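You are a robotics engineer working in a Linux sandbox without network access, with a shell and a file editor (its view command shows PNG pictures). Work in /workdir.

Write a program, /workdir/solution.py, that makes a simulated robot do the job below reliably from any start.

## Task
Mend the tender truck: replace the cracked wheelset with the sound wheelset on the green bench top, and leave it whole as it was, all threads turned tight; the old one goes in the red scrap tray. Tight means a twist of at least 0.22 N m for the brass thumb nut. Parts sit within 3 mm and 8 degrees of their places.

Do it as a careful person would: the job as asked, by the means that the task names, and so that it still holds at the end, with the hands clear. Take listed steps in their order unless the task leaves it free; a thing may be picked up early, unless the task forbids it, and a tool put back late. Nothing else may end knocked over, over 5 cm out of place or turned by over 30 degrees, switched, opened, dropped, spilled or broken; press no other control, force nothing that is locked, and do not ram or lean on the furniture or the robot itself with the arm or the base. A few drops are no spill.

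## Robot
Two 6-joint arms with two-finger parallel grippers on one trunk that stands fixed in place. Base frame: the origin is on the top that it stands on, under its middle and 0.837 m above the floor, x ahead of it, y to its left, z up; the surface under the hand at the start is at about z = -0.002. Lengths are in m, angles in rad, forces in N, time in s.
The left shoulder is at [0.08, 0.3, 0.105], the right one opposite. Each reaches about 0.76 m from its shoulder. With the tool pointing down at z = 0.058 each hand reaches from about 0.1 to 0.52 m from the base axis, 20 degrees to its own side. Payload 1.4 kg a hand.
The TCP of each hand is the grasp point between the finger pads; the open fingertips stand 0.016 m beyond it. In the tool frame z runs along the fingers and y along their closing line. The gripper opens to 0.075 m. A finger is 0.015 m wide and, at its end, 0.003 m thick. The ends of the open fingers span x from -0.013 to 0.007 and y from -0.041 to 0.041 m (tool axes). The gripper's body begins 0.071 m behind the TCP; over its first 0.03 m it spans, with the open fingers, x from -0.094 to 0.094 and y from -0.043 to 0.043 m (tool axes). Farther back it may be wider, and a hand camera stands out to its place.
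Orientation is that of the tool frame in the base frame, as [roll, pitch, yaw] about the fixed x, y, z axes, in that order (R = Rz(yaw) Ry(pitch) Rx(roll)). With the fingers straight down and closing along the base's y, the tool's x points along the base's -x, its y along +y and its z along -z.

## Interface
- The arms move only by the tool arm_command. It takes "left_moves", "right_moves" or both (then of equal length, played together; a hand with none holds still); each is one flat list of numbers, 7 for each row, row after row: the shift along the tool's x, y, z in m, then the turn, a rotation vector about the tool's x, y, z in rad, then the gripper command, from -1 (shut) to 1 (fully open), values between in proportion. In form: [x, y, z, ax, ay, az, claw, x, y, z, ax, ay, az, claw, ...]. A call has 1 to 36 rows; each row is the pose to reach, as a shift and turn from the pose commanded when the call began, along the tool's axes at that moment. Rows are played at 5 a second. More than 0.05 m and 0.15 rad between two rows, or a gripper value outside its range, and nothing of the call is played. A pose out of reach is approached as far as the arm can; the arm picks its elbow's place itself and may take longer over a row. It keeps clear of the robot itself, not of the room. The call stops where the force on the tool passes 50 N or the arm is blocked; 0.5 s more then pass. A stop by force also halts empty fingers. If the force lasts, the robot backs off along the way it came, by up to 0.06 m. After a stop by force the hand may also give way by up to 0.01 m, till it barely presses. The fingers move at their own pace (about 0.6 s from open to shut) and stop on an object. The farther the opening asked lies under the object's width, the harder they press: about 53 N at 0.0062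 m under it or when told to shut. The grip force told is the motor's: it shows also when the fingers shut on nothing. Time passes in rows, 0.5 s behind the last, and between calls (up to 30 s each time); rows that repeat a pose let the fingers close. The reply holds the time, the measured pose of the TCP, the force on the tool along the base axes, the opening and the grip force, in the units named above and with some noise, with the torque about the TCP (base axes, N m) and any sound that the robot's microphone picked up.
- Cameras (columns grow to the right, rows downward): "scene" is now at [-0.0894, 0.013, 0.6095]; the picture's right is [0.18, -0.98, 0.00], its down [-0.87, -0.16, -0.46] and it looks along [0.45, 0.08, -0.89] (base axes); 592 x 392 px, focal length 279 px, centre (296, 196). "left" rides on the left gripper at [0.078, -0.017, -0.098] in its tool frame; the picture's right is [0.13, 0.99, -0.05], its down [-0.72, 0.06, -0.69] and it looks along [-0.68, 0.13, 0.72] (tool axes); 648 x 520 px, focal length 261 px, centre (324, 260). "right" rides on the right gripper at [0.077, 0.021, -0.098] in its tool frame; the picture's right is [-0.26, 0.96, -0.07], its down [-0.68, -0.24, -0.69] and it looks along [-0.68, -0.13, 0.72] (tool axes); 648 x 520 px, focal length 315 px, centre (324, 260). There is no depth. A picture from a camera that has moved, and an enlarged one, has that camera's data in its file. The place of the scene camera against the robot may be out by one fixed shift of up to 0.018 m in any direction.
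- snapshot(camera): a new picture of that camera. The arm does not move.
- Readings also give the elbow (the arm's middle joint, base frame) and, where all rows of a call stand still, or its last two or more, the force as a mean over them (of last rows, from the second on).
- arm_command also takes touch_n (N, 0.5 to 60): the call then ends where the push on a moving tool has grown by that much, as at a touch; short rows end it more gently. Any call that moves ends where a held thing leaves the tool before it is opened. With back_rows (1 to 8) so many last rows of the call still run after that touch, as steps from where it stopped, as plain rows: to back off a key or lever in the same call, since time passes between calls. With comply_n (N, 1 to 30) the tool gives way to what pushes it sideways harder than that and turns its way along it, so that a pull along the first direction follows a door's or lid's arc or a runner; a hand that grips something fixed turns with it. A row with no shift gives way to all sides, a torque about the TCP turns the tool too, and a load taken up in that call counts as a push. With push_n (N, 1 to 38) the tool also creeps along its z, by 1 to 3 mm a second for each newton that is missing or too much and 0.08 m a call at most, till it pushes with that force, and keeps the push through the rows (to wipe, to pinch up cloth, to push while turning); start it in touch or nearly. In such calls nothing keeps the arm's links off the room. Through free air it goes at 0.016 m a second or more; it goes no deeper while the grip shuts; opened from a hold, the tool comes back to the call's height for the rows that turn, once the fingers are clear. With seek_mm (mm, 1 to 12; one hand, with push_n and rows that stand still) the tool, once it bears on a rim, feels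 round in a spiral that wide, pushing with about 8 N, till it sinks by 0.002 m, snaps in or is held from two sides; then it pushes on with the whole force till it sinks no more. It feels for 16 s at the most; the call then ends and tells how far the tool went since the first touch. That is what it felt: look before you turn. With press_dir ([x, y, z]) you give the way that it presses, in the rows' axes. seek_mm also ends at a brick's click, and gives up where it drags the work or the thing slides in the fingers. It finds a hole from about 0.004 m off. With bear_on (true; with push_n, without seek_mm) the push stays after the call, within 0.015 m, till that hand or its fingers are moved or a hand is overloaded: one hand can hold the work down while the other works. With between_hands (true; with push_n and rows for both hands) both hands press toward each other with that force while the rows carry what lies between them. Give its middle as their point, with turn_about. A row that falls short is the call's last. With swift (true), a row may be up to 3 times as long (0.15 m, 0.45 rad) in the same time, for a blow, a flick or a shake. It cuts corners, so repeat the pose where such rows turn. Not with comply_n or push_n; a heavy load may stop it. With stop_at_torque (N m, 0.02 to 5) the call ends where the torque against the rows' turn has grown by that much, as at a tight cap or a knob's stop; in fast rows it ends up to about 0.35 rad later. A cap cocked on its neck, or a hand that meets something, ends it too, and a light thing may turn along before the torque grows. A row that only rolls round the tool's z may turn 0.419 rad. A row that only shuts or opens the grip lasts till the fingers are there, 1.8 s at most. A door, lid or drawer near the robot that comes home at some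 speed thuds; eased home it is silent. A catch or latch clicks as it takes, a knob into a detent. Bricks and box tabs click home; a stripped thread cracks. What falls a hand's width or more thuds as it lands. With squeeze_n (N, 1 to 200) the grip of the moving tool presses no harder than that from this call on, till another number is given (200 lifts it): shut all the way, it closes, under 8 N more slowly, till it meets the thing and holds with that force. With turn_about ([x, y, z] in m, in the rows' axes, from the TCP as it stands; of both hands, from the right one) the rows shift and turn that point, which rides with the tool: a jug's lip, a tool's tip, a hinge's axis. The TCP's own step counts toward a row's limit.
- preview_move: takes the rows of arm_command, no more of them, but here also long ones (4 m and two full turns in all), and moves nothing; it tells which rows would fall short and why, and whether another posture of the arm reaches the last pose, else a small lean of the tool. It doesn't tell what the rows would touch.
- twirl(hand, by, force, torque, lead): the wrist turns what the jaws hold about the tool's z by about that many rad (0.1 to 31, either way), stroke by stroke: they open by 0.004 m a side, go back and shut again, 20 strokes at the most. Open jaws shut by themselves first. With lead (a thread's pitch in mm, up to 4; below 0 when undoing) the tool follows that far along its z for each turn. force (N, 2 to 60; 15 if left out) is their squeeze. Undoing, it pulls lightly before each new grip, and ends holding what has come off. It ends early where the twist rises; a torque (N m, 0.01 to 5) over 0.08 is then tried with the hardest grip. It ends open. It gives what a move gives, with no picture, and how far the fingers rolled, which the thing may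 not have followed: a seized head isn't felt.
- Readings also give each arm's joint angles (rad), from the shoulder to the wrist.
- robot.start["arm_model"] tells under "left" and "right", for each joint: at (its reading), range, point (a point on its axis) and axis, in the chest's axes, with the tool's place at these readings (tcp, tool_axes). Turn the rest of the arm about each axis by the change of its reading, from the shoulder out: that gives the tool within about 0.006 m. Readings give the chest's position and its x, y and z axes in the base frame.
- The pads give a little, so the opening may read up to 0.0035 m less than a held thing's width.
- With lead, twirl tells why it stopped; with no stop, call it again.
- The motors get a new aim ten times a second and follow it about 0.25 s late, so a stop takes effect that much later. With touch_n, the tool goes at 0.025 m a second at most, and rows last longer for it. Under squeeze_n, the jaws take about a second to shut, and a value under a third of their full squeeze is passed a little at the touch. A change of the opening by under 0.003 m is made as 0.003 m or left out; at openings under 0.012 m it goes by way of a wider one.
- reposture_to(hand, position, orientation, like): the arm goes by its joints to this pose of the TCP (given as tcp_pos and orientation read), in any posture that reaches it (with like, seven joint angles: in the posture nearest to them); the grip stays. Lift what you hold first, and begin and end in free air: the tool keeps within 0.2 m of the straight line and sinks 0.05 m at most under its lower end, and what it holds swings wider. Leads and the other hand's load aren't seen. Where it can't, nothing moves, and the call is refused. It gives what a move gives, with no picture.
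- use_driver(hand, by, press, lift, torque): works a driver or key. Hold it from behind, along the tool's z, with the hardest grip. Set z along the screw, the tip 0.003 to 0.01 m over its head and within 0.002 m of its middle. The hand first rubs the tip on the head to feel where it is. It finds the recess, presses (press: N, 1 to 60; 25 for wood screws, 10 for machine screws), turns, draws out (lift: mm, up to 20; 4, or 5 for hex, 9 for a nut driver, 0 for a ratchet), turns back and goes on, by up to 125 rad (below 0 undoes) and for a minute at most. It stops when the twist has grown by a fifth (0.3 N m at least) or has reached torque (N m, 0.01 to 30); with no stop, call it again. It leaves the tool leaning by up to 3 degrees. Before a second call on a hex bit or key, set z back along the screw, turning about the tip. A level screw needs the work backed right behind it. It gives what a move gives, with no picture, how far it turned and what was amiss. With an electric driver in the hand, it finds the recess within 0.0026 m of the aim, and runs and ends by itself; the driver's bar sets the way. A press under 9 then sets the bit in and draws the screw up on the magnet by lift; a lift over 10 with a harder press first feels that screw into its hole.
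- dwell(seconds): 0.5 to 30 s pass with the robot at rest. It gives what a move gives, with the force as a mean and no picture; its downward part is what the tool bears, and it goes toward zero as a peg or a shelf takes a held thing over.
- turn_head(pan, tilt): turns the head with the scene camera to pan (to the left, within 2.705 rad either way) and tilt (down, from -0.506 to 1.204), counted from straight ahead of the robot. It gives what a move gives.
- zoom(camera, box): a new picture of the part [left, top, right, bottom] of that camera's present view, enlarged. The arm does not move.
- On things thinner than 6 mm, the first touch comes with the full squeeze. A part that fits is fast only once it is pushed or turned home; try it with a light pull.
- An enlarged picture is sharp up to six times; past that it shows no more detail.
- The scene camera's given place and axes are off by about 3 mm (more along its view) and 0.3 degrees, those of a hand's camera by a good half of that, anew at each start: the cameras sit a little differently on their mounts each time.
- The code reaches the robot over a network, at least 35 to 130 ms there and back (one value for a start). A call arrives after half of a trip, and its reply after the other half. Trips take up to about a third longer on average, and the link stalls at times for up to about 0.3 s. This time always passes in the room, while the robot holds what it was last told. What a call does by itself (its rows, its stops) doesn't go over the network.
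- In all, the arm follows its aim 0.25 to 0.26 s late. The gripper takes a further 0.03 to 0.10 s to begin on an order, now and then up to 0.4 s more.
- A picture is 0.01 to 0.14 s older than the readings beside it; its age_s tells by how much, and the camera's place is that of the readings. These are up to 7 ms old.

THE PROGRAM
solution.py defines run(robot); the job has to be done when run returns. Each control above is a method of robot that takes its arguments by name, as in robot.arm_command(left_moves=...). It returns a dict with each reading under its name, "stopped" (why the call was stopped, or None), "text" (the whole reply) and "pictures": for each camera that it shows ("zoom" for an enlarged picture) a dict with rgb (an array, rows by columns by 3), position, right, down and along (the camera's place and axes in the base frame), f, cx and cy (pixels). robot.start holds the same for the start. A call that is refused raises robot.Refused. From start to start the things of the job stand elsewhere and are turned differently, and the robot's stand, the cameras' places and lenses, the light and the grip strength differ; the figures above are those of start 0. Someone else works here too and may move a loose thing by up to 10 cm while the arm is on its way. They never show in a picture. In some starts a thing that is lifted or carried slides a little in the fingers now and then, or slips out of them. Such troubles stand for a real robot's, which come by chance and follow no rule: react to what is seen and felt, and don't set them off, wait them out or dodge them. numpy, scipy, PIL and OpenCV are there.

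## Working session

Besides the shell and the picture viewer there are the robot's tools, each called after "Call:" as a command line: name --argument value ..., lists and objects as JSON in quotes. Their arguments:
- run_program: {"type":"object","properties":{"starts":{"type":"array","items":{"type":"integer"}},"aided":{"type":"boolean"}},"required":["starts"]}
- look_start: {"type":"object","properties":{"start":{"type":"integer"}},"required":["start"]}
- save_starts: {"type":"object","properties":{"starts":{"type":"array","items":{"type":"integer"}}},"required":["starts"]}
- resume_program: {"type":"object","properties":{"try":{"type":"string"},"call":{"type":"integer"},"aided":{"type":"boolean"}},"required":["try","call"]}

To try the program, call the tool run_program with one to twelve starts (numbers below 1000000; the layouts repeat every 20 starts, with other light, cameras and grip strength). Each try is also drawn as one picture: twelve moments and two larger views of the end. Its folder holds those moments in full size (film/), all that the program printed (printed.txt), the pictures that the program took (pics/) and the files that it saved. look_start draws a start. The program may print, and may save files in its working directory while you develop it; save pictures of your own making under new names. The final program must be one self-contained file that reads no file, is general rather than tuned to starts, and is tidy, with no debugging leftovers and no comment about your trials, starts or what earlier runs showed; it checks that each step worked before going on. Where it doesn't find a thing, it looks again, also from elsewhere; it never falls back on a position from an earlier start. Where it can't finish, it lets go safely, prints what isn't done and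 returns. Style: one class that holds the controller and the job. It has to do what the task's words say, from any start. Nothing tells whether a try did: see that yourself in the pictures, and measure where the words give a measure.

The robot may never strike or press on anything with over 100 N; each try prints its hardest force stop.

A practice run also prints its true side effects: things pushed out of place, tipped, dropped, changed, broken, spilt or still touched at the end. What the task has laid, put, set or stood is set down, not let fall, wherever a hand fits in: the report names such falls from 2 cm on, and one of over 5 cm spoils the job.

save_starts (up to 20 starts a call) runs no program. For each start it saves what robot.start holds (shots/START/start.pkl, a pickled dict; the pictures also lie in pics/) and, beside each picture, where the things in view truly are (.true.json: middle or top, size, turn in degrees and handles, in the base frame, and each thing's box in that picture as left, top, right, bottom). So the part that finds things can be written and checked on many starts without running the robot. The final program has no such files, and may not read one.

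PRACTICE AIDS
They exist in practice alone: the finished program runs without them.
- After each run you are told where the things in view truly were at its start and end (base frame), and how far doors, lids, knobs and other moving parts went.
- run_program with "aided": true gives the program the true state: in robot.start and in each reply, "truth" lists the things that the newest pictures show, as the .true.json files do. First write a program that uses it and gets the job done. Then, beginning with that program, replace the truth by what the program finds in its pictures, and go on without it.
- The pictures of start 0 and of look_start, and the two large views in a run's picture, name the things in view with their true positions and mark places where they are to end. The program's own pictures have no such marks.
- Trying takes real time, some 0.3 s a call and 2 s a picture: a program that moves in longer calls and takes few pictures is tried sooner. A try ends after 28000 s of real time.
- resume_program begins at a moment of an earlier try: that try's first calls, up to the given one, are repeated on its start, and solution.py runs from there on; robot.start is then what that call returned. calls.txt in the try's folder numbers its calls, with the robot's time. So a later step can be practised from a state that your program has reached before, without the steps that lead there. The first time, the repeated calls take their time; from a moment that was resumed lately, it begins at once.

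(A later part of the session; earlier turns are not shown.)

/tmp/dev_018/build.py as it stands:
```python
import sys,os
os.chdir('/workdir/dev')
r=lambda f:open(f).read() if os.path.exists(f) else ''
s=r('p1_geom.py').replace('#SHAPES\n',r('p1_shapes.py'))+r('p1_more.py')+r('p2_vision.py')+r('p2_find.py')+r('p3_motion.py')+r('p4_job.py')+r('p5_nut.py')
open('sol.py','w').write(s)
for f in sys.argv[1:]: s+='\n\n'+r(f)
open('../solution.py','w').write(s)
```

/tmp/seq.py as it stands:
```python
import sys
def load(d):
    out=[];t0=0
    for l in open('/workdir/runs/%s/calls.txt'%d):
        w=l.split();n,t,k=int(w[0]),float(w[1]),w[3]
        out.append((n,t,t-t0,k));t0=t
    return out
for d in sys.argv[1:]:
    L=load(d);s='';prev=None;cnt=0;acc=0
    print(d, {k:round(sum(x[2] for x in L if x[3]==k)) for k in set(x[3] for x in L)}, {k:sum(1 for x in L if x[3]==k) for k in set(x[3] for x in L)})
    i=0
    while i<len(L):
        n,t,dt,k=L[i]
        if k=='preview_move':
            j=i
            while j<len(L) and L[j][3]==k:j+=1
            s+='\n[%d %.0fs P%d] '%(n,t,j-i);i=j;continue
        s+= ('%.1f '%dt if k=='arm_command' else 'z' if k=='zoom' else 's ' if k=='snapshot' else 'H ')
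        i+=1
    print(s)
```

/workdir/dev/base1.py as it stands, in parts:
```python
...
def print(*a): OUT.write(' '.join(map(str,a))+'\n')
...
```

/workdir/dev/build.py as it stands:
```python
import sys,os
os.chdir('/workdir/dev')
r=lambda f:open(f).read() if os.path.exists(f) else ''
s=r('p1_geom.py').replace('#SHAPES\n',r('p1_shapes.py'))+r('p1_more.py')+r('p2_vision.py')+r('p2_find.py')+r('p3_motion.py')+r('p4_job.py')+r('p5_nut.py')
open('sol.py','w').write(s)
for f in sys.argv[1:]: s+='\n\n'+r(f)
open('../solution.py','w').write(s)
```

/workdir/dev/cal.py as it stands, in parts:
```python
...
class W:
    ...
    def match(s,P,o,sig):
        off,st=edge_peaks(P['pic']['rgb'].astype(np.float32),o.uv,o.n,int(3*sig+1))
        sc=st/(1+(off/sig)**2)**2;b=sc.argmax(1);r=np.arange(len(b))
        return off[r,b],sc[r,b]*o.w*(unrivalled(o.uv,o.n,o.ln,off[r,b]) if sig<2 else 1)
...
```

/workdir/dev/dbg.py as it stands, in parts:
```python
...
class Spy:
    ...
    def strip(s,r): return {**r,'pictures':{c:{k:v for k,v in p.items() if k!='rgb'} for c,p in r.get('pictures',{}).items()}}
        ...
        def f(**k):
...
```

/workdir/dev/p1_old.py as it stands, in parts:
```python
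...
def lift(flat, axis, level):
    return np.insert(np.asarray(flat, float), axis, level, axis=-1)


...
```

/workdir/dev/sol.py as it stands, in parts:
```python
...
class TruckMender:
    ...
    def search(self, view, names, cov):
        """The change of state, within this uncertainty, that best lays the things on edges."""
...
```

```bash
cd /workdir/dev; python3 build.py; python3 sm.py 049
cat > rb.py <<'E'
import sys,glob,re,numpy as np
for run in sys.argv[1:]:
  for d in sorted(glob.glob('/workdir/runs/%s*'%run)):
    L=open(d+'/out.txt').read().split('\n');step='';C=[];fin=[];tips=[]
    for l in L:
        if l.startswith('STEP'):step=l.split()[1]
        m=re.match(r'(\d+) \d+s arm_c . n(\d+) aim(\[[^\]]*\]) (.*?) ?at (\[[^\]]*\]).* Tz (\S+) gap (\S+) (\S+) q \[[^\]]*\] (.*)',l)
        if m and step in('undo','tighten'):C.append((int(m[2]),eval(m[3]),m[4],eval(m[5]),float(m[6]),m[9],step))
    dz=[];n=0;settles=0
    for i,c in enumerate(C[:-3]):
        if 'squeeze' in c[2]:
            n+=1;dz.append(C[i+2][3][2]-C[i+3][3][2])
            j=i+3
            while j<len(C) and 'squeeze' not in C[j][2] and C[j][0] in(9,10):settles+=1;j+=1
            if C[i+2][5].strip():print('   back:',C[i+2][5][:150])
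            t=re.search(r"torque': ([\d.]+)",c[2])
            if t and float(t[1])>0.2:fin.append((t[1],c[4],c[5][:75]))
    print(d[-13:],'strokes',n,'settles',settles,'end of roll-back over grip height: min %.1f median %.1f'%(min(dz),np.median(dz)),fin)
E
python3 rb.py 044 049
```

```text
start1000 |und@19 |nut>be@137 |kee>be@261 |cra>tr@325 |spa>tr@378 |kee>tr@447 LEFT@530 TROUBLE@530(keeper has slipped out) ->None |kee>tr@532 TROUBLE@555(hand could move the) ->None |kee>tr@556 slide@641[0.0,0.0,3.1,0.1,-0.5,-0.1] |nut>tr@661 |tig@761 |cen@885 real 1243 s
start1004 |und@19 |nut>be@155 |kee>be@288 |cra>tr@355 |spa>tr@412 |kee>tr@469 |nut>tr@571 |tig@691 |cen@815 real 1064 s
start1013 |und@19 |nut>be@155 |kee>be@285 |cra>tr@347 |spa>tr@394 |kee>tr@455 |nut>tr@531 TROUBLE@552(nut is not where) ->None |nut>tr@555 |tig@600 |cen@724 real 1147 s
start1018 |und@19 |nut>be@155 |kee>be@262 |cra>tr@321 |spa>tr@376 |kee>tr@454 |nut>tr@558 |tig@677 |cen@798 real 1085 s
start1022 |und@19 |nut>be@149 |kee>be@262 |cra>tr@324 |spa>tr@384 |kee>tr@459 |nut>tr@565 |tig@716 |cen@837 real 1079 s
start1027 |und@19 |nut>be@149 |kee>be@289 |cra>tr@356 |spa>tr@411 |kee>tr@477 |nut>tr@581 |tig@655 |cen@767 real 1023 s
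start1030 |und@19 |nut>be@152 |kee>be@253 |cra>tr@312 |spa>tr@367 |kee>tr@441 |nut>tr@542 |tig@699 |cen@847 real 1136 s
start1034 |und@19 |nut>be@170 |kee>be@275 |cra>tr@335 |spa>tr@386 |kee>tr@466 |nut>tr@562 |tig@681 |cen@820 real 1178 s
044_start1000 strokes 35 settles 38 end of roll-back over grip height: min -2.4 median -0.7 [('0.46', 0.02, 'stopped in row 21 (left hand): the torque grew by the amount asked; the com')]
044_start1001 strokes 37 settles 38 end of roll-back over grip height: min -1.2 median -0.4 [('0.46', -0.1, 'stopped in row 15 (right hand): the torque grew by the amount asked; the co')]
044_start1004 strokes 37 settles 40 end of roll-back over grip height: min -1.7 median -0.6 [('0.46', -0.01, 'stopped in row 26 (right hand): the torque grew by the amount asked; the co')]
044_start1011 strokes 30 settles 39 end of roll-back over grip height: min -2.2 median -0.3 [('0.46', -0.04, 'stopped in row 14 (right hand): the torque grew by the amount asked; the co')]
044_start1012 strokes 35 settles 36 end of roll-back over grip height: min -2.6 median -0.7 [('0.46', 0.0, 'stopped in row 18 (left hand): the torque grew by the amount asked; the com')]
044_start1013 strokes 36 settles 40 end of roll-back over grip height: min -0.8 median 0.2 [('0.46', 0.04, 'stopped in row 14 (right hand): the torque grew by the amount asked; the co')]
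044_start1014 strokes 36 settles 43 end of roll-back over grip height: min -3.4 median -1.3 [('0.46', 0.01, 'stopped in row 13 (left hand): the torque grew by the amount asked; the com')]
044_start1015 strokes 34 settles 40 end of roll-back over grip height: min -2.0 median -0.5 [('0.46', -0.13, 'stopped in row 33 (left hand): the torque grew by the amount asked; the com')]
044_start1016 strokes 35 settles 47 end of roll-back over grip height: min -1.9 median -0.3 [('0.46', -0.09, 'stopped in row 24 (right hand): the torque grew by the amount asked; the co')]
044_start1017 strokes 36 settles 39 end of roll-back over grip height: min -1.4 median -0.2 [('0.46', 0.0, 'stopped in row 14 (right hand): the torque grew by the amount asked; the co')]
044_start1018 strokes 35 settles 41 end of roll-back over grip height: min -2.8 median -0.6 [('0.46', -0.02, 'stopped in row 14 (right hand): the torque grew by the amount asked; the co')]
044_start1019 strokes 36 settles 41 end of roll-back over grip height: min -2.3 median -0.6 [('0.46', -0.03, 'stopped in row 20 (right hand): the torque grew by the amount asked; the co')]
049_start1000 strokes 35 settles 39 end of roll-back over grip height: min 3.6 median 5.0 [('0.46', -0.02, 'stopped in row 14 (left hand): the torque grew by the amount asked; the com')]
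049_start1004 strokes 38 settles 42 end of roll-back over grip height: min 4.1 median 5.9 [('0.46', -0.03, 'stopped in row 15 (right hand): the torque grew by the amount asked; the co')]
049_start1013 strokes 37 settles 43 end of roll-back over grip height: min 4.2 median 6.0 [('0.46', -0.07, 'stopped in row 15 (right hand): the torque grew by the amount asked; the co')]
049_start1018 strokes 36 settles 42 end of roll-back over grip height: min 3.2 median 5.6 [('0.46', -0.06, 'stopped in row 14 (right hand): the torque grew by the amount asked; the co')]
049_start1022 strokes 36 settles 41 end of roll-back over grip height: min 3.8 median 5.5 [('0.46', 0.0, 'stopped in row 21 (right hand): the torque grew by the amount asked; the co')]
049_start1027 strokes 34 settles 40 end of roll-back over grip height: min 4.2 median 6.0 [('0.46', 0.0, 'stopped in row 15 (left hand): the torque grew by the amount asked; the com')]
049_start1030 strokes 36 settles 51 end of roll-back over grip height: min 2.4 median 4.0 [('0.46', 0.05, 'stopped in row 13 (right hand): the torque grew by the amount asked; the co')]
049_start1034 strokes 37 settles 53 end of roll-back over grip height: min 2.6 median 4.5 [('0.46', 0.04, 'stopped in row 13 (left hand): the torque grew by the amount asked; the com')]
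```

```bash
cd /workdir/dev; python3 build.py; cmp sol.py ../solution.py && diff final041.py ../solution.py; cp ../solution.py final050.py; grep -c "truth\|pickle\|open(" ../solution.py
```

```text
1602a1603
>         It rolls back raised, so that the fingertips pass clear of the keeper and its holes.
1612c1613,1614
<         back = [start @ pose(turn=roll * UP) for roll in np.linspace(rolled, 0, 2 + int(abs(rolled) / 0.41))]
---
>         back = [backed(start, 0.006) @ pose(turn=roll * UP)
>                 for roll in np.linspace(rolled, 0, 2 + int(abs(rolled) / 0.41))]
0
```

Call:
run_program --starts '[2000,2001,2002,2003,2004,2005,2006,2007,2008,2009]'

```text
start 2000: the program ran to its end; ended at 696 s after 789 calls; force stops 0; side effects: none; picture: runs/050_start2000/film.png
truly, at the start (base frame, m): sound wheelset middle [0.315, 0.077, 0.052], turned -94.0 degrees; sound wheelset middle [0.167, -0.179, 0.029], turned -68.0 degrees; maple keeper plate middle [0.311, 0.019, 0.063], turned -94.0 degrees; brass thumb nut middle [0.311, 0.019, 0.075], turned -94.0 degrees; cracked wheelset middle [0.307, -0.039, 0.052], turned -94.0 degrees; red scrap tray top [0.318, 0.274, 0.002], turned -96.0 degrees; round smokebox front middle [0.36, -0.318, 0.024], turned -81.0 degrees; red scrap tray middle [0.318, 0.274, 0.012], turned -96.0 degrees; tender truck leaflet middle [0.534, 0.057, 0.16], turned -91.0 degrees; notched wheelset holder middle [0.167, -0.179, 0.016], turned -68.0 degrees; walnut tender truck middle [0.311, 0.019, 0.042], turned -94.0 degrees; brass bell middle [0.102, -0.492, 0.028], turned -85.0 degrees; tall oak dome middle [0.107, -0.549, 0.033], turned -85.0 degrees; banded locomotive boiler middle [0.327, -0.677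, 0.061], turned -115.0 degrees; long dowel-hole holder middle [0.11, -0.575, 0.008], turned -85.0 degrees; locomotive boiler leaflet middle [0.57, -0.686, 0.16], turned -94.0 degrees
truly, at the end (base frame, m): sound wheelset middle [0.315, 0.077, 0.052], turned -94.0 degrees; sound wheelset middle [0.308, -0.038, 0.052], turned -94.0 degrees; maple keeper plate middle [0.311, 0.019, 0.063], turned -94.0 degrees; brass thumb nut middle [0.311, 0.019, 0.075], turned -156.0 degrees; cracked wheelset middle [0.323, 0.277, 0.029], turned 54.0 degrees; red scrap tray top [0.318, 0.274, 0.002], turned -96.0 degrees; round smokebox front middle [0.36, -0.318, 0.024], turned -81.0 degrees; red scrap tray middle [0.318, 0.274, 0.012], turned -96.0 degrees; notched wheelset holder middle [0.167, -0.179, 0.016], turned -68.0 degrees; tall oak dome middle [0.107, -0.549, 0.033], turned -85.0 degrees; walnut tender truck middle [0.311, 0.019, 0.042], turned -94.0 degrees; long dowel-hole holder middle [0.11, -0.575, 0.008], turned -85.0 degrees; red headlamp middle [0.112, -0.607, 0.027], turned 6.0 degrees; tender truck leaflet middle [0.534, 0.057, 0.16], turned -91.0 degrees; banded locomotive boiler middle [0.327, -0.677, 0.061], turned -115.0 degrees
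The truck is mended, and the cracked wheelset lies in the scrap tray.

start 2001: the program ran to its end; ended at 686 s after 790 calls; force stops 0; side effects: none; picture: runs/050_start2001/film.png
truly, at the start (base frame, m): sound wheelset middle [0.285, 0.011, 0.046], turned -92.0 degrees; sound wheelset middle [0.177, -0.231, 0.024], turned -71.0 degrees; maple keeper plate middle [0.283, -0.043, 0.055], turned -92.0 degrees; brass thumb nut middle [0.283, -0.043, 0.067], turned -92.0 degrees; cracked wheelset middle [0.281, -0.096, 0.046], turned -92.0 degrees; red scrap tray top [0.294, 0.16, -0.001], turned -93.0 degrees; tender truck leaflet middle [0.499, -0.14, 0.122], turned -93.0 degrees; round smokebox front middle [0.288, -0.427, 0.016], turned -80.0 degrees; red scrap tray middle [0.294, 0.16, 0.008], turned -93.0 degrees; notched wheelset holder middle [0.178, -0.231, 0.012], turned -71.0 degrees; walnut tender truck middle [0.283, -0.043, 0.036], turned -92.0 degrees; brass bell middle [0.161, -0.466, 0.02], turned -92.0 degrees; tall oak dome middle [0.159, -0.517, 0.024], turned -92.0 degrees; long dowel-hole holder middle [0.158, -0.539, 0.003], turned -92.0 degrees; red headlamp middle [0.157, -0.568, 0.019], turned -2.0 degrees; banded locomotive boiler middle [0.284, -0.655, 0.047], turned -92.0 degrees
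truly, at the end (base frame, m): sound wheelset middle [0.284, 0.011, 0.046], turned -92.0 degrees; sound wheelset middle [0.282, -0.096, 0.046], turned -92.0 degrees; maple keeper plate middle [0.284, -0.042, 0.055], turned -92.0 degrees; brass thumb nut middle [0.284, -0.042, 0.067], turned -42.0 degrees; cracked wheelset middle [0.296, 0.156, 0.024], turned -94.0 degrees; red scrap tray top [0.294, 0.16, -0.001], turned -93.0 degrees; notched wheelset holder middle [0.177, -0.231, 0.012], turned -71.0 degrees; round smokebox front middle [0.288, -0.427, 0.016], turned -80.0 degrees; red scrap tray middle [0.294, 0.16, 0.008], turned -93.0 degrees; brass bell middle [0.161, -0.466, 0.02], turned -92.0 degrees; tender truck leaflet middle [0.499, -0.14, 0.122], turned -93.0 degrees; walnut tender truck middle [0.284, -0.042, 0.036], turned -92.0 degrees; long dowel-hole holder middle [0.158, -0.539, 0.003], turned -92.0 degrees; banded locomotive boiler middle [0.284, -0.655, 0.047], turned -92.0 degrees
The truck is mended, and the cracked wheelset lies in the scrap tray.

start 2002: the program ran to its end; ended at 732 s after 873 calls; force stops 0; side effects: none; picture: runs/050_start2002/film.png
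truly, at the start (base frame, m): sound wheelset middle [0.332, 0.019, 0.051], turned -89.0 degrees; sound wheelset middle [0.362, -0.201, 0.028], turned -69.0 degrees; maple keeper plate middle [0.334, -0.037, 0.061], turned -89.0 degrees; brass thumb nut middle [0.334, -0.037, 0.073], turned -89.0 degrees; cracked wheelset middle [0.335, -0.093, 0.051], turned -89.0 degrees; red scrap tray top [0.327, 0.206, 0.003], turned -94.0 degrees; notched wheelset holder middle [0.362, -0.201, 0.016], turned -69.0 degrees; red scrap tray middle [0.327, 0.206, 0.012], turned -94.0 degrees; round smokebox front middle [0.459, -0.445, 0.025], turned -113.0 degrees; walnut tender truck middle [0.334, -0.037, 0.041], turned -89.0 degrees; brass bell middle [0.252, -0.549, 0.028], turned -125.0 degrees; tender truck leaflet middle [0.571, -0.025, 0.153], turned -78.0 degrees; tall oak dome middle [0.222, -0.593, 0.032], turned -125.0 degrees; long dowel-hole holder middle [0.208, -0.612, 0.008], turned -125.0 degrees; red headlamp middle [0.191, -0.636, 0.027], turned -35.0 degrees; locomotive boiler leaflet middle [0.614, -0.681, 0.153], turned -85.0 degrees
truly, at the end (base frame, m): sound wheelset middle [0.334, 0.018, 0.051], turned -89.0 degrees; sound wheelset middle [0.335, -0.093, 0.051], turned 91.0 degrees; maple keeper plate middle [0.334, -0.037, 0.061], turned -89.0 degrees; brass thumb nut middle [0.334, -0.037, 0.073], turned -75.0 degrees; cracked wheelset middle [0.33, 0.216, 0.029], turned -65.0 degrees; red scrap tray top [0.327, 0.206, 0.003], turned -94.0 degrees; red scrap tray middle [0.327, 0.206, 0.012], turned -94.0 degrees; notched wheelset holder middle [0.362, -0.201, 0.016], turned -69.0 degrees; brass bell middle [0.252, -0.549, 0.028], turned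 -125.0 degrees; round smokebox front middle [0.459, -0.445, 0.025], turned -113.0 degrees; tall oak dome middle [0.222, -0.593, 0.032], turned -125.0 degrees; walnut tender truck middle [0.334, -0.037, 0.041], turned -89.0 degrees; long dowel-hole holder middle [0.208, -0.612, 0.008], turned -125.0 degrees; red headlamp middle [0.191, -0.636, 0.027], turned -35.0 degrees; tender truck leaflet middle [0.571, -0.025, 0.153], turned -78.0 degrees; banded locomotive boiler middle [0.403, -0.733, 0.06], turned -99.0 degrees
Looking again: the keeper is not where it was.
The truck is mended, and the cracked wheelset lies in the scrap tray.

start 2003: the program ran to its end; ended at 742 s after 835 calls; force stops 0; side effects: none; picture: runs/050_start2003/film.png
truly, at the start (base frame, m): sound wheelset middle [0.311, 0.022, 0.044], turned -94.0 degrees; sound wheelset middle [0.243, -0.245, 0.021], turned 59.0 degrees; maple keeper plate middle [0.307, -0.033, 0.054], turned -94.0 degrees; brass thumb nut middle [0.307, -0.033, 0.066], turned -94.0 degrees; cracked wheelset middle [0.303, -0.089, 0.044], turned -94.0 degrees; red scrap tray top [0.331, 0.203, -0.004], turned -95.0 degrees; round smokebox front middle [0.332, -0.37, 0.014], turned -69.0 degrees; red scrap tray middle [0.331, 0.203, 0.005], turned -95.0 degrees; notched wheelset holder middle [0.243, -0.244, 0.009], turned -121.0 degrees; tender truck leaflet middle [0.569, -0.077, 0.112], turned -98.0 degrees; walnut tender truck middle [0.307, -0.033, 0.034], turned -94.0 degrees; brass bell middle [0.119, -0.488, 0.017], turned -86.0 degrees; banded locomotive boiler middle [0.332, -0.652, 0.044], turned -86.0 degrees; tall oak dome middle [0.123, -0.543, 0.021], turned -86.0 degrees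; long dowel-hole holder middle [0.125, -0.568, 0.0], turned -86.0 degrees; red headlamp middle [0.127, -0.599, 0.016], turned 4.0 degrees
truly, at the end (base frame, m): sound wheelset middle [0.311, 0.022, 0.044], turned -95.0 degrees; sound wheelset middle [0.303, -0.088, 0.044], turned 86.0 degrees; maple keeper plate middle [0.307, -0.033, 0.054], turned -95.0 degrees; brass thumb nut middle [0.307, -0.033, 0.066], turned -179.0 degrees; cracked wheelset middle [0.335, 0.201, 0.022], turned -65.0 degrees; red scrap tray top [0.331, 0.203, -0.004], turned -95.0 degrees; round smokebox front middle [0.332, -0.37, 0.014], turned -69.0 degrees; notched wheelset holder middle [0.243, -0.245, 0.009], turned -121.0 degrees; red scrap tray middle [0.331, 0.203, 0.005], turned -95.0 degrees; tall oak dome middle [0.123, -0.543, 0.021], turned -86.0 degrees; walnut tender truck middle [0.307, -0.033, 0.034], turned -94.0 degrees; long dowel-hole holder middle [0.125, -0.568, 0.0], turned -86.0 degrees; red headlamp middle [0.127, -0.599, 0.016], turned 4.0 degrees; banded locomotive boiler middle [0.332, -0.652, 0.044], turned -86.0 degrees; tender truck leaflet middle [0.569, -0.077, 0.112], turned -98.0 degrees
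The truck is mended, and the cracked wheelset lies in the scrap tray.

start 2004: the program ran to its end; ended at 834 s after 935 calls; force stops 0; side effects: none; picture: runs/050_start2004/film.png
truly, at the start (base frame, m): sound wheelset middle [0.253, 0.028, 0.047], turned -89.0 degrees; sound wheelset middle [0.219, -0.216, 0.025], turned 72.0 degrees; maple keeper plate middle [0.254, -0.026, 0.056], turned -89.0 degrees; brass thumb nut middle [0.254, -0.026, 0.068], turned -89.0 degrees; cracked wheelset middle [0.255, -0.079, 0.047], turned -89.0 degrees; red scrap tray top [0.234, 0.202, 0.0], turned -79.0 degrees; round smokebox front middle [0.296, -0.343, 0.018], turned -64.0 degrees; notched wheelset holder middle [0.219, -0.216, 0.013], turned -108.0 degrees; red scrap tray middle [0.234, 0.202, 0.008], turned -79.0 degrees; tender truck leaflet middle [0.464, -0.092, 0.12], turned -90.0 degrees; walnut tender truck middle [0.254, -0.026, 0.038], turned -89.0 degrees; banded locomotive boiler middle [0.331, -0.614, 0.049], turned -96.0 degrees; locomotive boiler leaflet middle [0.542, -0.632, 0.12], turned -89.0 degrees
truly, at the end (base frame, m): sound wheelset middle [0.253, 0.028, 0.047], turned -89.0 degrees; sound wheelset middle [0.255, -0.079, 0.047], turned 91.0 degrees; maple keeper plate middle [0.254, -0.025, 0.056], turned -89.0 degrees; brass thumb nut middle [0.255, -0.025, 0.068], turned 82.0 degrees; cracked wheelset middle [0.232, 0.211, 0.025], turned -79.0 degrees; red scrap tray top [0.234, 0.202, 0.0], turned -79.0 degrees; round smokebox front middle [0.296, -0.343, 0.018], turned -64.0 degrees; notched wheelset holder middle [0.219, -0.216, 0.013], turned -108.0 degrees; red scrap tray middle [0.234,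 0.202, 0.008], turned -79.0 degrees; tall oak dome middle [0.179, -0.467, 0.026], turned -70.0 degrees; long dowel-hole holder middle [0.187, -0.488, 0.005], turned -70.0 degrees; red headlamp middle [0.197, -0.516, 0.021], turned 20.0 degrees; tender truck leaflet middle [0.464, -0.092, 0.12], turned -90.0 degrees; banded locomotive boiler middle [0.331, -0.614, 0.049], turned -96.0 degrees; walnut tender truck middle [0.255, -0.025, 0.038], turned -89.0 degrees; locomotive boiler leaflet middle [0.542, -0.632, 0.12], turned -89.0 degrees
The truck is mended, and the cracked wheelset lies in the scrap tray.

start 2005: the program ran to its end; ended at 858 s after 844 calls; force stops 0; side effects: none; picture: runs/050_start2005/film.png
truly, at the start (base frame, m): sound wheelset middle [0.257, 0.072, 0.052], turned -88.0 degrees; sound wheelset middle [0.175, -0.185, 0.03], turned -71.0 degrees; maple keeper plate middle [0.259, 0.016, 0.062], turned -88.0 degrees; brass thumb nut middle [0.259, 0.016, 0.075], turned -88.0 degrees; cracked wheelset middle [0.26, -0.04, 0.052], turned -88.0 degrees; red scrap tray top [0.268, 0.244, 0.003], turned -89.0 degrees; red scrap tray middle [0.268, 0.244, 0.011], turned -89.0 degrees; round smokebox front middle [0.283, -0.378, 0.022], turned -32.0 degrees; tender truck leaflet middle [0.506, 0.077, 0.128], turned -83.0 degrees; walnut tender truck middle [0.259, 0.016, 0.043], turned -88.0 degrees; notched wheelset holder middle [0.175, -0.186, 0.017], turned -71.0 degrees; brass bell middle [0.158, -0.466, 0.026], turned -103.0 degrees; locomotive boiler leaflet middle [0.566, -0.598, 0.128], turned -86.0 degrees; tall oak dome middle [0.146, -0.52, 0.03], turned -103.0 degrees; banded locomotive boiler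 middle [0.311, -0.636, 0.054], turned -77.0 degrees; long dowel-hole holder middle [0.14, -0.544, 0.008], turned -103.0 degrees
truly, at the end (base frame, m): sound wheelset middle [0.257, 0.072, 0.052], turned -88.0 degrees; sound wheelset middle [0.26, -0.039, 0.052], turned -88.0 degrees; maple keeper plate middle [0.258, 0.016, 0.062], turned -88.0 degrees; brass thumb nut middle [0.258, 0.016, 0.075], turned -28.0 degrees; cracked wheelset middle [0.268, 0.253, 0.029], turned -88.0 degrees; red scrap tray top [0.268, 0.244, 0.003], turned -89.0 degrees; round smokebox front middle [0.283, -0.378, 0.022], turned -32.0 degrees; red scrap tray middle [0.268, 0.244, 0.011], turned -89.0 degrees; notched wheelset holder middle [0.175, -0.186, 0.017], turned -71.0 degrees; long dowel-hole holder middle [0.14, -0.544, 0.008], turned -103.0 degrees; walnut tender truck middle [0.258, 0.016, 0.043], turned -88.0 degrees; tender truck leaflet middle [0.506, 0.077, 0.128], turned -83.0 degrees; banded locomotive boiler middle [0.311, -0.636, 0.054], turned -77.0 degrees; locomotive boiler leaflet middle [0.566, -0.598, 0.128], turned -86.0 degrees
The truck is mended, and the cracked wheelset lies in the scrap tray.

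start 2006: the program ran to its end; ended at 793 s after 912 calls; force stops 0; side effects: none; picture: runs/050_start2006/film.png
truly, at the start (base frame, m): sound wheelset middle [0.336, 0.025, 0.045], turned -85.0 degrees; sound wheelset middle [0.23, -0.105, 0.024], turned 71.0 degrees; maple keeper plate middle [0.341, -0.028, 0.055], turned -85.0 degrees; brass thumb nut middle [0.341, -0.028, 0.067], turned -85.0 degrees; cracked wheelset middle [0.346, -0.081, 0.045], turned -85.0 degrees; red scrap tray top [0.314, 0.196, -0.001], turned -86.0 degrees; round smokebox front middle [0.392, -0.37, 0.019], turned -38.0 degrees; red scrap tray middle [0.314, 0.196, 0.009], turned -86.0 degrees; notched wheelset holder middle [0.229, -0.105, 0.012], turned -109.0 degrees; walnut tender truck middle [0.341, -0.028, 0.036], turned -85.0 degrees; tender truck leaflet middle [0.588, -0.063, 0.122], turned -88.0 degrees; long dowel-hole holder middle [0.283, -0.551, 0.004], turned -99.0 degrees; red headlamp middle [0.278, -0.579, 0.022], turned -9.0 degrees; banded locomotive boiler middle [0.447, -0.621, 0.054], turned -81.0 degrees; locomotive boiler leaflet middle [0.678, -0.647, 0.122], turned -84.0 degrees
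truly, at the end (base frame, m): sound wheelset middle [0.335, 0.025, 0.045], turned -85.0 degrees; sound wheelset middle [0.347, -0.081, 0.045], turned 95.0 degrees; maple keeper plate middle [0.341, -0.028, 0.055], turned -86.0 degrees; brass thumb nut middle [0.341, -0.028, 0.067], turned 28.0 degrees; cracked wheelset middle [0.318, 0.193, 0.024], turned -86.0 degrees; round smokebox front middle [0.392, -0.37, 0.019], turned -38.0 degrees; red scrap tray middle [0.315, 0.196, 0.009], turned -86.0 degrees; brass bell middle [0.294, -0.48, 0.023], turned -99.0 degrees; tall oak dome middle [0.286, -0.529, 0.027], turned -99.0 degrees; notched wheelset holder middle [0.23, -0.105, 0.012], turned -109.0 degrees; long dowel-hole holder middle [0.283, -0.551, 0.004], turned -99.0 degrees; red headlamp middle [0.278, -0.579, 0.022], turned -9.0 degrees; walnut tender truck middle [0.341, -0.028, 0.036], turned -85.0 degrees; banded locomotive boiler middle [0.447, -0.621, 0.054], turned -81.0 degrees; tender truck leaflet middle [0.588, -0.063, 0.122], turned -88.0 degrees
The truck is mended, and the cracked wheelset lies in the scrap tray.

start 2007: the program ran to its end; ended at 833 s after 1082 calls; force stops 0; side effects: none; picture: runs/050_start2007/film.png
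truly, at the start (base frame, m): sound wheelset middle [0.251, 0.06, 0.043], turned -88.0 degrees; sound wheelset middle [0.174, -0.194, 0.022], turned 105.0 degrees; maple keeper plate middle [0.253, 0.007, 0.052], turned -88.0 degrees; brass thumb nut middle [0.253, 0.007, 0.064], turned -88.0 degrees; cracked wheelset middle [0.255, -0.045, 0.043], turned -88.0 degrees; red scrap tray top [0.23, 0.224, -0.002], turned -91.0 degrees; round smokebox front middle [0.373, -0.326, 0.017], turned -102.0 degrees; red scrap tray middle [0.23, 0.224, 0.007], turned -91.0 degrees; tender truck leaflet middle [0.472, -0.045, 0.116], turned -83.0 degrees; notched wheelset holder middle [0.174, -0.194, 0.01], turned -75.0 degrees; locomotive boiler leaflet middle [0.506, -0.594, 0.116], turned -77.0 degrees; red headlamp middle [0.17, -0.505, 0.019], turned 56.0 degrees; tall oak dome middle [0.13, -0.474, 0.025], turned -38.0 degrees; long dowel-hole holder middle [0.147, -0.488, 0.002], turned -38.0 degrees; walnut tender truck middle [0.253, 0.007, 0.034], turned -88.0 degrees; banded locomotive boiler middle [0.305, -0.621, 0.049], turned -93.0 degrees
truly, at the end (base frame, m): sound wheelset middle [0.25, 0.06, 0.043], turned -89.0 degrees; sound wheelset middle [0.253, -0.044, 0.043], turned 92.0 degrees; maple keeper plate middle [0.252, 0.008, 0.052], turned -88.0 degrees; brass thumb nut middle [0.253, 0.008, 0.064], turned 5.0 degrees; cracked wheelset middle [0.232, 0.235, 0.022], turned -90.0 degrees; red scrap tray top [0.23, 0.224, -0.002], turned -91.0 degrees; round smokebox front middle [0.373, -0.326, 0.017], turned -102.0 degrees; red scrap tray middle [0.23, 0.224, 0.007], turned -91.0 degrees; notched wheelset holder middle [0.174, -0.194, 0.01],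 turned -75.0 degrees; red headlamp middle [0.17, -0.505, 0.019], turned 56.0 degrees; long dowel-hole holder middle [0.147, -0.488, 0.002], turned -38.0 degrees; banded locomotive boiler middle [0.305, -0.621, 0.049], turned -93.0 degrees; walnut tender truck middle [0.253, 0.008, 0.034], turned -88.0 degrees; tender truck leaflet middle [0.472, -0.045, 0.116], turned -83.0 degrees; locomotive boiler leaflet middle [0.506, -0.594, 0.116], turned -77.0 degrees
Looking again: the nut does not come off the truck.
Looking again: the nut lies otherwise than it seemed.
The truck is mended, and the cracked wheelset lies in the scrap tray.

start 2008: the program ran to its end; ended at 810 s after 948 calls; force stops 0; side effects: none; picture: runs/050_start2008/film.png
truly, at the start (base frame, m): sound wheelset middle [0.29, 0.134, 0.049], turned -84.0 degrees; sound wheelset middle [0.163, -0.105, 0.027], turned 85.0 degrees; maple keeper plate middle [0.295, 0.081, 0.058], turned -84.0 degrees; brass thumb nut middle [0.295, 0.081, 0.07], turned -84.0 degrees; cracked wheelset middle [0.301, 0.028, 0.049], turned -84.0 degrees; red scrap tray top [0.279, 0.277, 0.002], turned -87.0 degrees; round smokebox front middle [0.439, -0.269, 0.019], turned -134.0 degrees; brass bell middle [0.326, -0.338, 0.022], turned -110.0 degrees; tender truck leaflet middle [0.489, 0.224, 0.11], turned -79.0 degrees; tall oak dome middle [0.309, -0.385, 0.026], turned -110.0 degrees; long dowel-hole holder middle [0.301, -0.405, 0.006], turned -110.0 degrees; red scrap tray middle [0.279, 0.277, 0.01], turned -87.0 degrees; red headlamp middle [0.291, -0.432, 0.021], turned -20.0 degrees; banded locomotive boiler middle [0.406, -0.509, 0.048], turned -97.0 degrees; walnut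 tender truck middle [0.295, 0.081, 0.04], turned -84.0 degrees; locomotive boiler leaflet middle [0.626, -0.481, 0.11], turned -84.0 degrees
truly, at the end (base frame, m): sound wheelset middle [0.289, 0.134, 0.049], turned -84.0 degrees; sound wheelset middle [0.302, 0.029, 0.049], turned 96.0 degrees; maple keeper plate middle [0.296, 0.081, 0.058], turned -84.0 degrees; brass thumb nut middle [0.296, 0.081, 0.07], turned -148.0 degrees; cracked wheelset middle [0.278, 0.286, 0.027], turned -56.0 degrees; red scrap tray top [0.279, 0.277, 0.002], turned -87.0 degrees; brass bell middle [0.326, -0.338, 0.022], turned -110.0 degrees; tall oak dome middle [0.309, -0.385, 0.026], turned -110.0 degrees; red scrap tray middle [0.279, 0.277, 0.01], turned -87.0 degrees; red headlamp middle [0.291, -0.432, 0.021], turned -20.0 degrees; long dowel-hole holder middle [0.301, -0.405, 0.006], turned -110.0 degrees; round smokebox front middle [0.439, -0.269, 0.019], turned -134.0 degrees; tender truck leaflet middle [0.489, 0.224, 0.11], turned -79.0 degrees; banded locomotive boiler middle [0.406, -0.509, 0.048], turned -97.0 degrees; notched wheelset holder middle [0.163, -0.105, 0.015], turned -95.0 degrees; walnut tender truck middle [0.296, 0.081, 0.04], turned -84.0 degrees
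Looking again: the nut is not where it was.
The truck is mended, and the cracked wheelset lies in the scrap tray.

start 2009: the program ran to its end; ended at 777 s after 837 calls; force stops 0; side effects: none; picture: runs/050_start2009/film.png
truly, at the start (base frame, m): sound wheelset middle [0.302, 0.056, 0.05], turned -88.0 degrees; sound wheelset middle [0.228, -0.247, 0.027], turned -119.0 degrees; maple keeper plate middle [0.304, 0.0, 0.06], turned -88.0 degrees; brass thumb nut middle [0.304, 0.0, 0.072], turned -88.0 degrees; cracked wheelset middle [0.306, -0.055, 0.05], turned -88.0 degrees; red scrap tray top [0.291, 0.232, 0.002], turned -88.0 degrees; round smokebox front middle [0.351, -0.336, 0.023], turned -131.0 degrees; red scrap tray middle [0.291, 0.232, 0.012], turned -88.0 degrees; notched wheelset holder middle [0.228, -0.248, 0.015], turned -119.0 degrees; banded locomotive boiler middle [0.346, -0.598, 0.062], turned -98.0 degrees; tall oak dome middle [0.198, -0.533, 0.033], turned -108.0 degrees; walnut tender truck middle [0.304, 0.0, 0.04], turned -88.0 degrees; tender truck leaflet middle [0.537, 0.005, 0.139], turned -79.0 degrees; locomotive boiler leaflet middle [0.588, -0.589, 0.139], turned -89.0 degrees; long dowel-hole holder middle [0.19, -0.556, 0.007], turned -108.0 degrees
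truly, at the end (base frame, m): sound wheelset middle [0.301, 0.056, 0.05], turned -89.0 degrees; sound wheelset middle [0.305, -0.055, 0.05], turned -89.0 degrees; maple keeper plate middle [0.304, 0.001, 0.06], turned -88.0 degrees; brass thumb nut middle [0.304, 0.001, 0.072], turned -31.0 degrees; cracked wheelset middle [0.284, 0.222, 0.028], turned -88.0 degrees; red scrap tray top [0.291, 0.232, 0.002], turned -88.0 degrees; round smokebox front middle [0.351, -0.336, 0.023], turned -131.0 degrees; notched wheelset holder middle [0.228, -0.248, 0.015], turned -119.0 degrees; red scrap tray middle [0.291, 0.232, 0.012], turned -88.0 degrees; brass bell middle [0.215, -0.481, 0.028], turned -108.0 degrees; tall oak dome middle [0.198, -0.533, 0.033], turned -108.0 degrees; long dowel-hole holder middle [0.19, -0.556, 0.007], turned -108.0 degrees; banded locomotive boiler middle [0.346, -0.598, 0.062], turned -98.0 degrees; walnut tender truck middle [0.304, 0.001, 0.04], turned -88.0 degrees; tender truck leaflet middle [0.537, 0.005, 0.139], turned -79.0 degrees; locomotive boiler leaflet middle [0.588, -0.589, 0.139], turned -89.0 degrees
The truck is mended, and the cracked wheelset lies in the scrap tray.
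```

```bash
cd /workdir/dev; python3 /tmp/seq.py 050_start2007 | head -8; ls ../runs/050_start2007/pics | sed -n '100,150p' | grep png | tr '\n' ' '
```

```text
050_start2007 {'snapshot': 14, 'zoom': 15, 'arm_command': 762, 'turn_head': 1, 'preview_move': 41} {'snapshot': 135, 'zoom': 130, 'arm_command': 285, 'turn_head': 1, 'preview_move': 531}
3.0 3.0 s s H s s zzs zs s zz9.6 zs 6.8 5.8 zs 7.1 5.8 zs 2.3 zs 3.7 zs 3.2 0.7 2.4 2.4 zs 3.3 0.8 2.3 2.4 zs 3.4 0.8 2.4 2.4 zs 3.4 0.7 2.4 2.4 zs 3.5 0.8 2.3 2.4 zs 3.5 0.8 2.3 2.4 zs 3.4 0.8 2.8 2.4 zs 3.6 0.8 2.5 2.4 zs 3.4 0.8 2.9 2.3 zs 3.4 0.8 2.4 2.3 zs 3.5 zs 3.1 0.8 2.5 2.4 zs 3.1 0.8 2.4 2.3 zs 3.1 0.8 2.3 2.4 zs 3.1 0.8 2.3 2.4 zs 3.1 0.7 2.4 2.3 zs 3.1 0.8 2.4 2.3 zs 3.2 0.7 2.4 2.3 zs 3.4 0.7 2.4 2.4 zs 7.0 s 
[146 230s P108] 6.1 zs 2.1 zs 3.6 zs 3.5 zs 1.9 1.2 zs 4.8 1.4 6.1 z5.7 zs 2.1 zs 3.5 zs 2.7 0.8 2.1 2.4 zs 3.3 zs 3.3 0.8 2.4 2.3 zs 3.2 0.8 2.4 2.3 zs 3.3 0.8 2.3 2.4 zs 5.0 0.8 2.4 2.4 zs 7.0 s 
[318 338s P108] 5.8 zs 2.2 zs 3.6 zs 3.6 zs 1.9 1.1 zs 1.9 zs 5.1 zs 0.9 0.7 0.8 0.7 0.8 1.0 1.5 zs 5.6 s 
[459 385s P34] 5.8 zs 2.0 zs 3.5 zs 2.4 1.2 zs 2.9 zs 4.1 zs 1.2 0.8 0.8 0.7 0.8 0.9 1.6 zs 6.9 s zs 
[525 425s P24] 6.5 zs 2.0 zs 3.5 zs 2.1 1.1 zs 2.2 zs 6.1 zs s s 1.1 0.8 0.8 0.7 0.8 1.0 1.5 zs 5.7 s 
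[581 465s P18] 5.8 zs 1.6 zs 3.2 zs 1.5 1.5 zs 4.1 zs 1.8 zs 1.7 zs 3.4 zs 3.4 zs 3.4 zs 2.9 zs 2.2 zs 1.7 1.0 1.5 zs 6.0 s 
[643 515s P66] 6.6 zs 1.5 zs 3.0 zs 1.9 2.4 zs 3.6 zs 3.2 zs 2.7 zs 2.5 zs 2.3 zs 1.7 1.0 1.5 zs 6.8 s 
1025_zoom.png 1026_left.png 1031_zoom.png 1032_left.png 1038_zoom.png 1039_left.png 1044_zoom.png 1045_left.png 104_zoom.png 1050_zoom.png 1051_left.png 1056_zoom.png 1057_left.png 105_left.png 1063_zoom.png 1064_left.png 1069_zoom.png 1070_left.png 1075_zoom.png 1076_left.png 1082_zoom.png 1083_left.png 1109_zoom.png 1110_left.png 1112_zoom.png 1113_left.png 
```

View /workdir/runs/050_start2007/film.png

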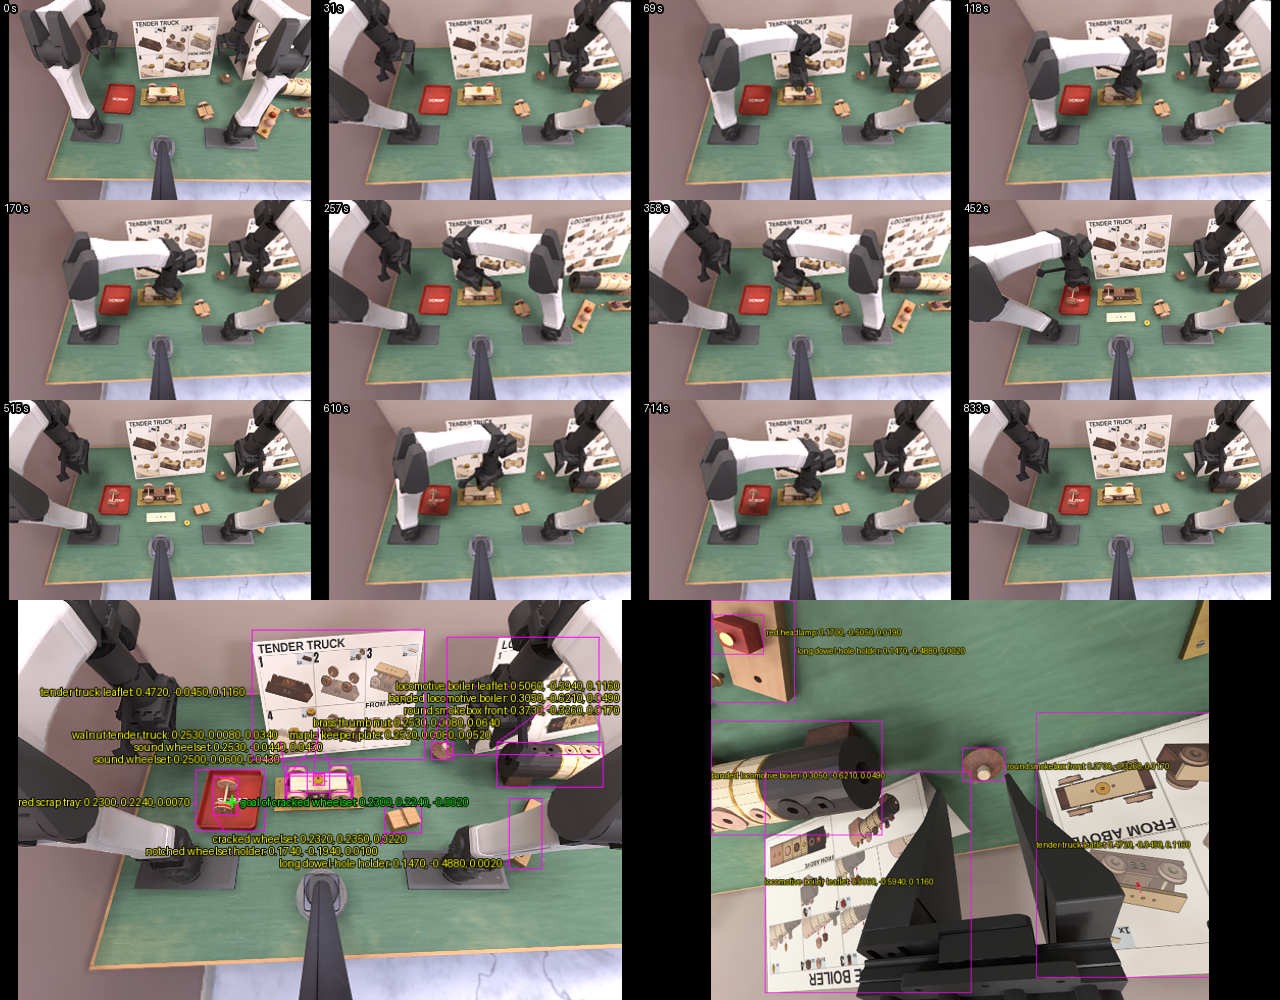

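```bash
cd /workdir/runs/050_start2007/pics; python3 - <<'E'
import cv2,glob,numpy as np
fs=sorted(glob.glob('*.png'),key=lambda f:int(f.split('_')[0]))
sel=[f for f in fs if 255<int(f.split('_')[0])<300]
print(sel)
r=[f for f in sel if 'right' in f][-2:]
z=[fs[fs.index(f)-1] for f in r]
ims=[cv2.resize(cv2.imread(f),(600,450)) for f in z+r]
cv2.imwrite('/tmp/lift.png',np.vstack([np.hstack(ims[:2]),np.hstack(ims[2:])]));print(z,r)
E
```

```text
['284_zoom.png', '285_right.png', '287_zoom.png', '288_right.png', '290_zoom.png', '291_right.png', '293_zoom.png', '294_right.png', '297_zoom.png', '299_right.png']
['293_zoom.png', '297_zoom.png'] ['294_right.png', '299_right.png']
```

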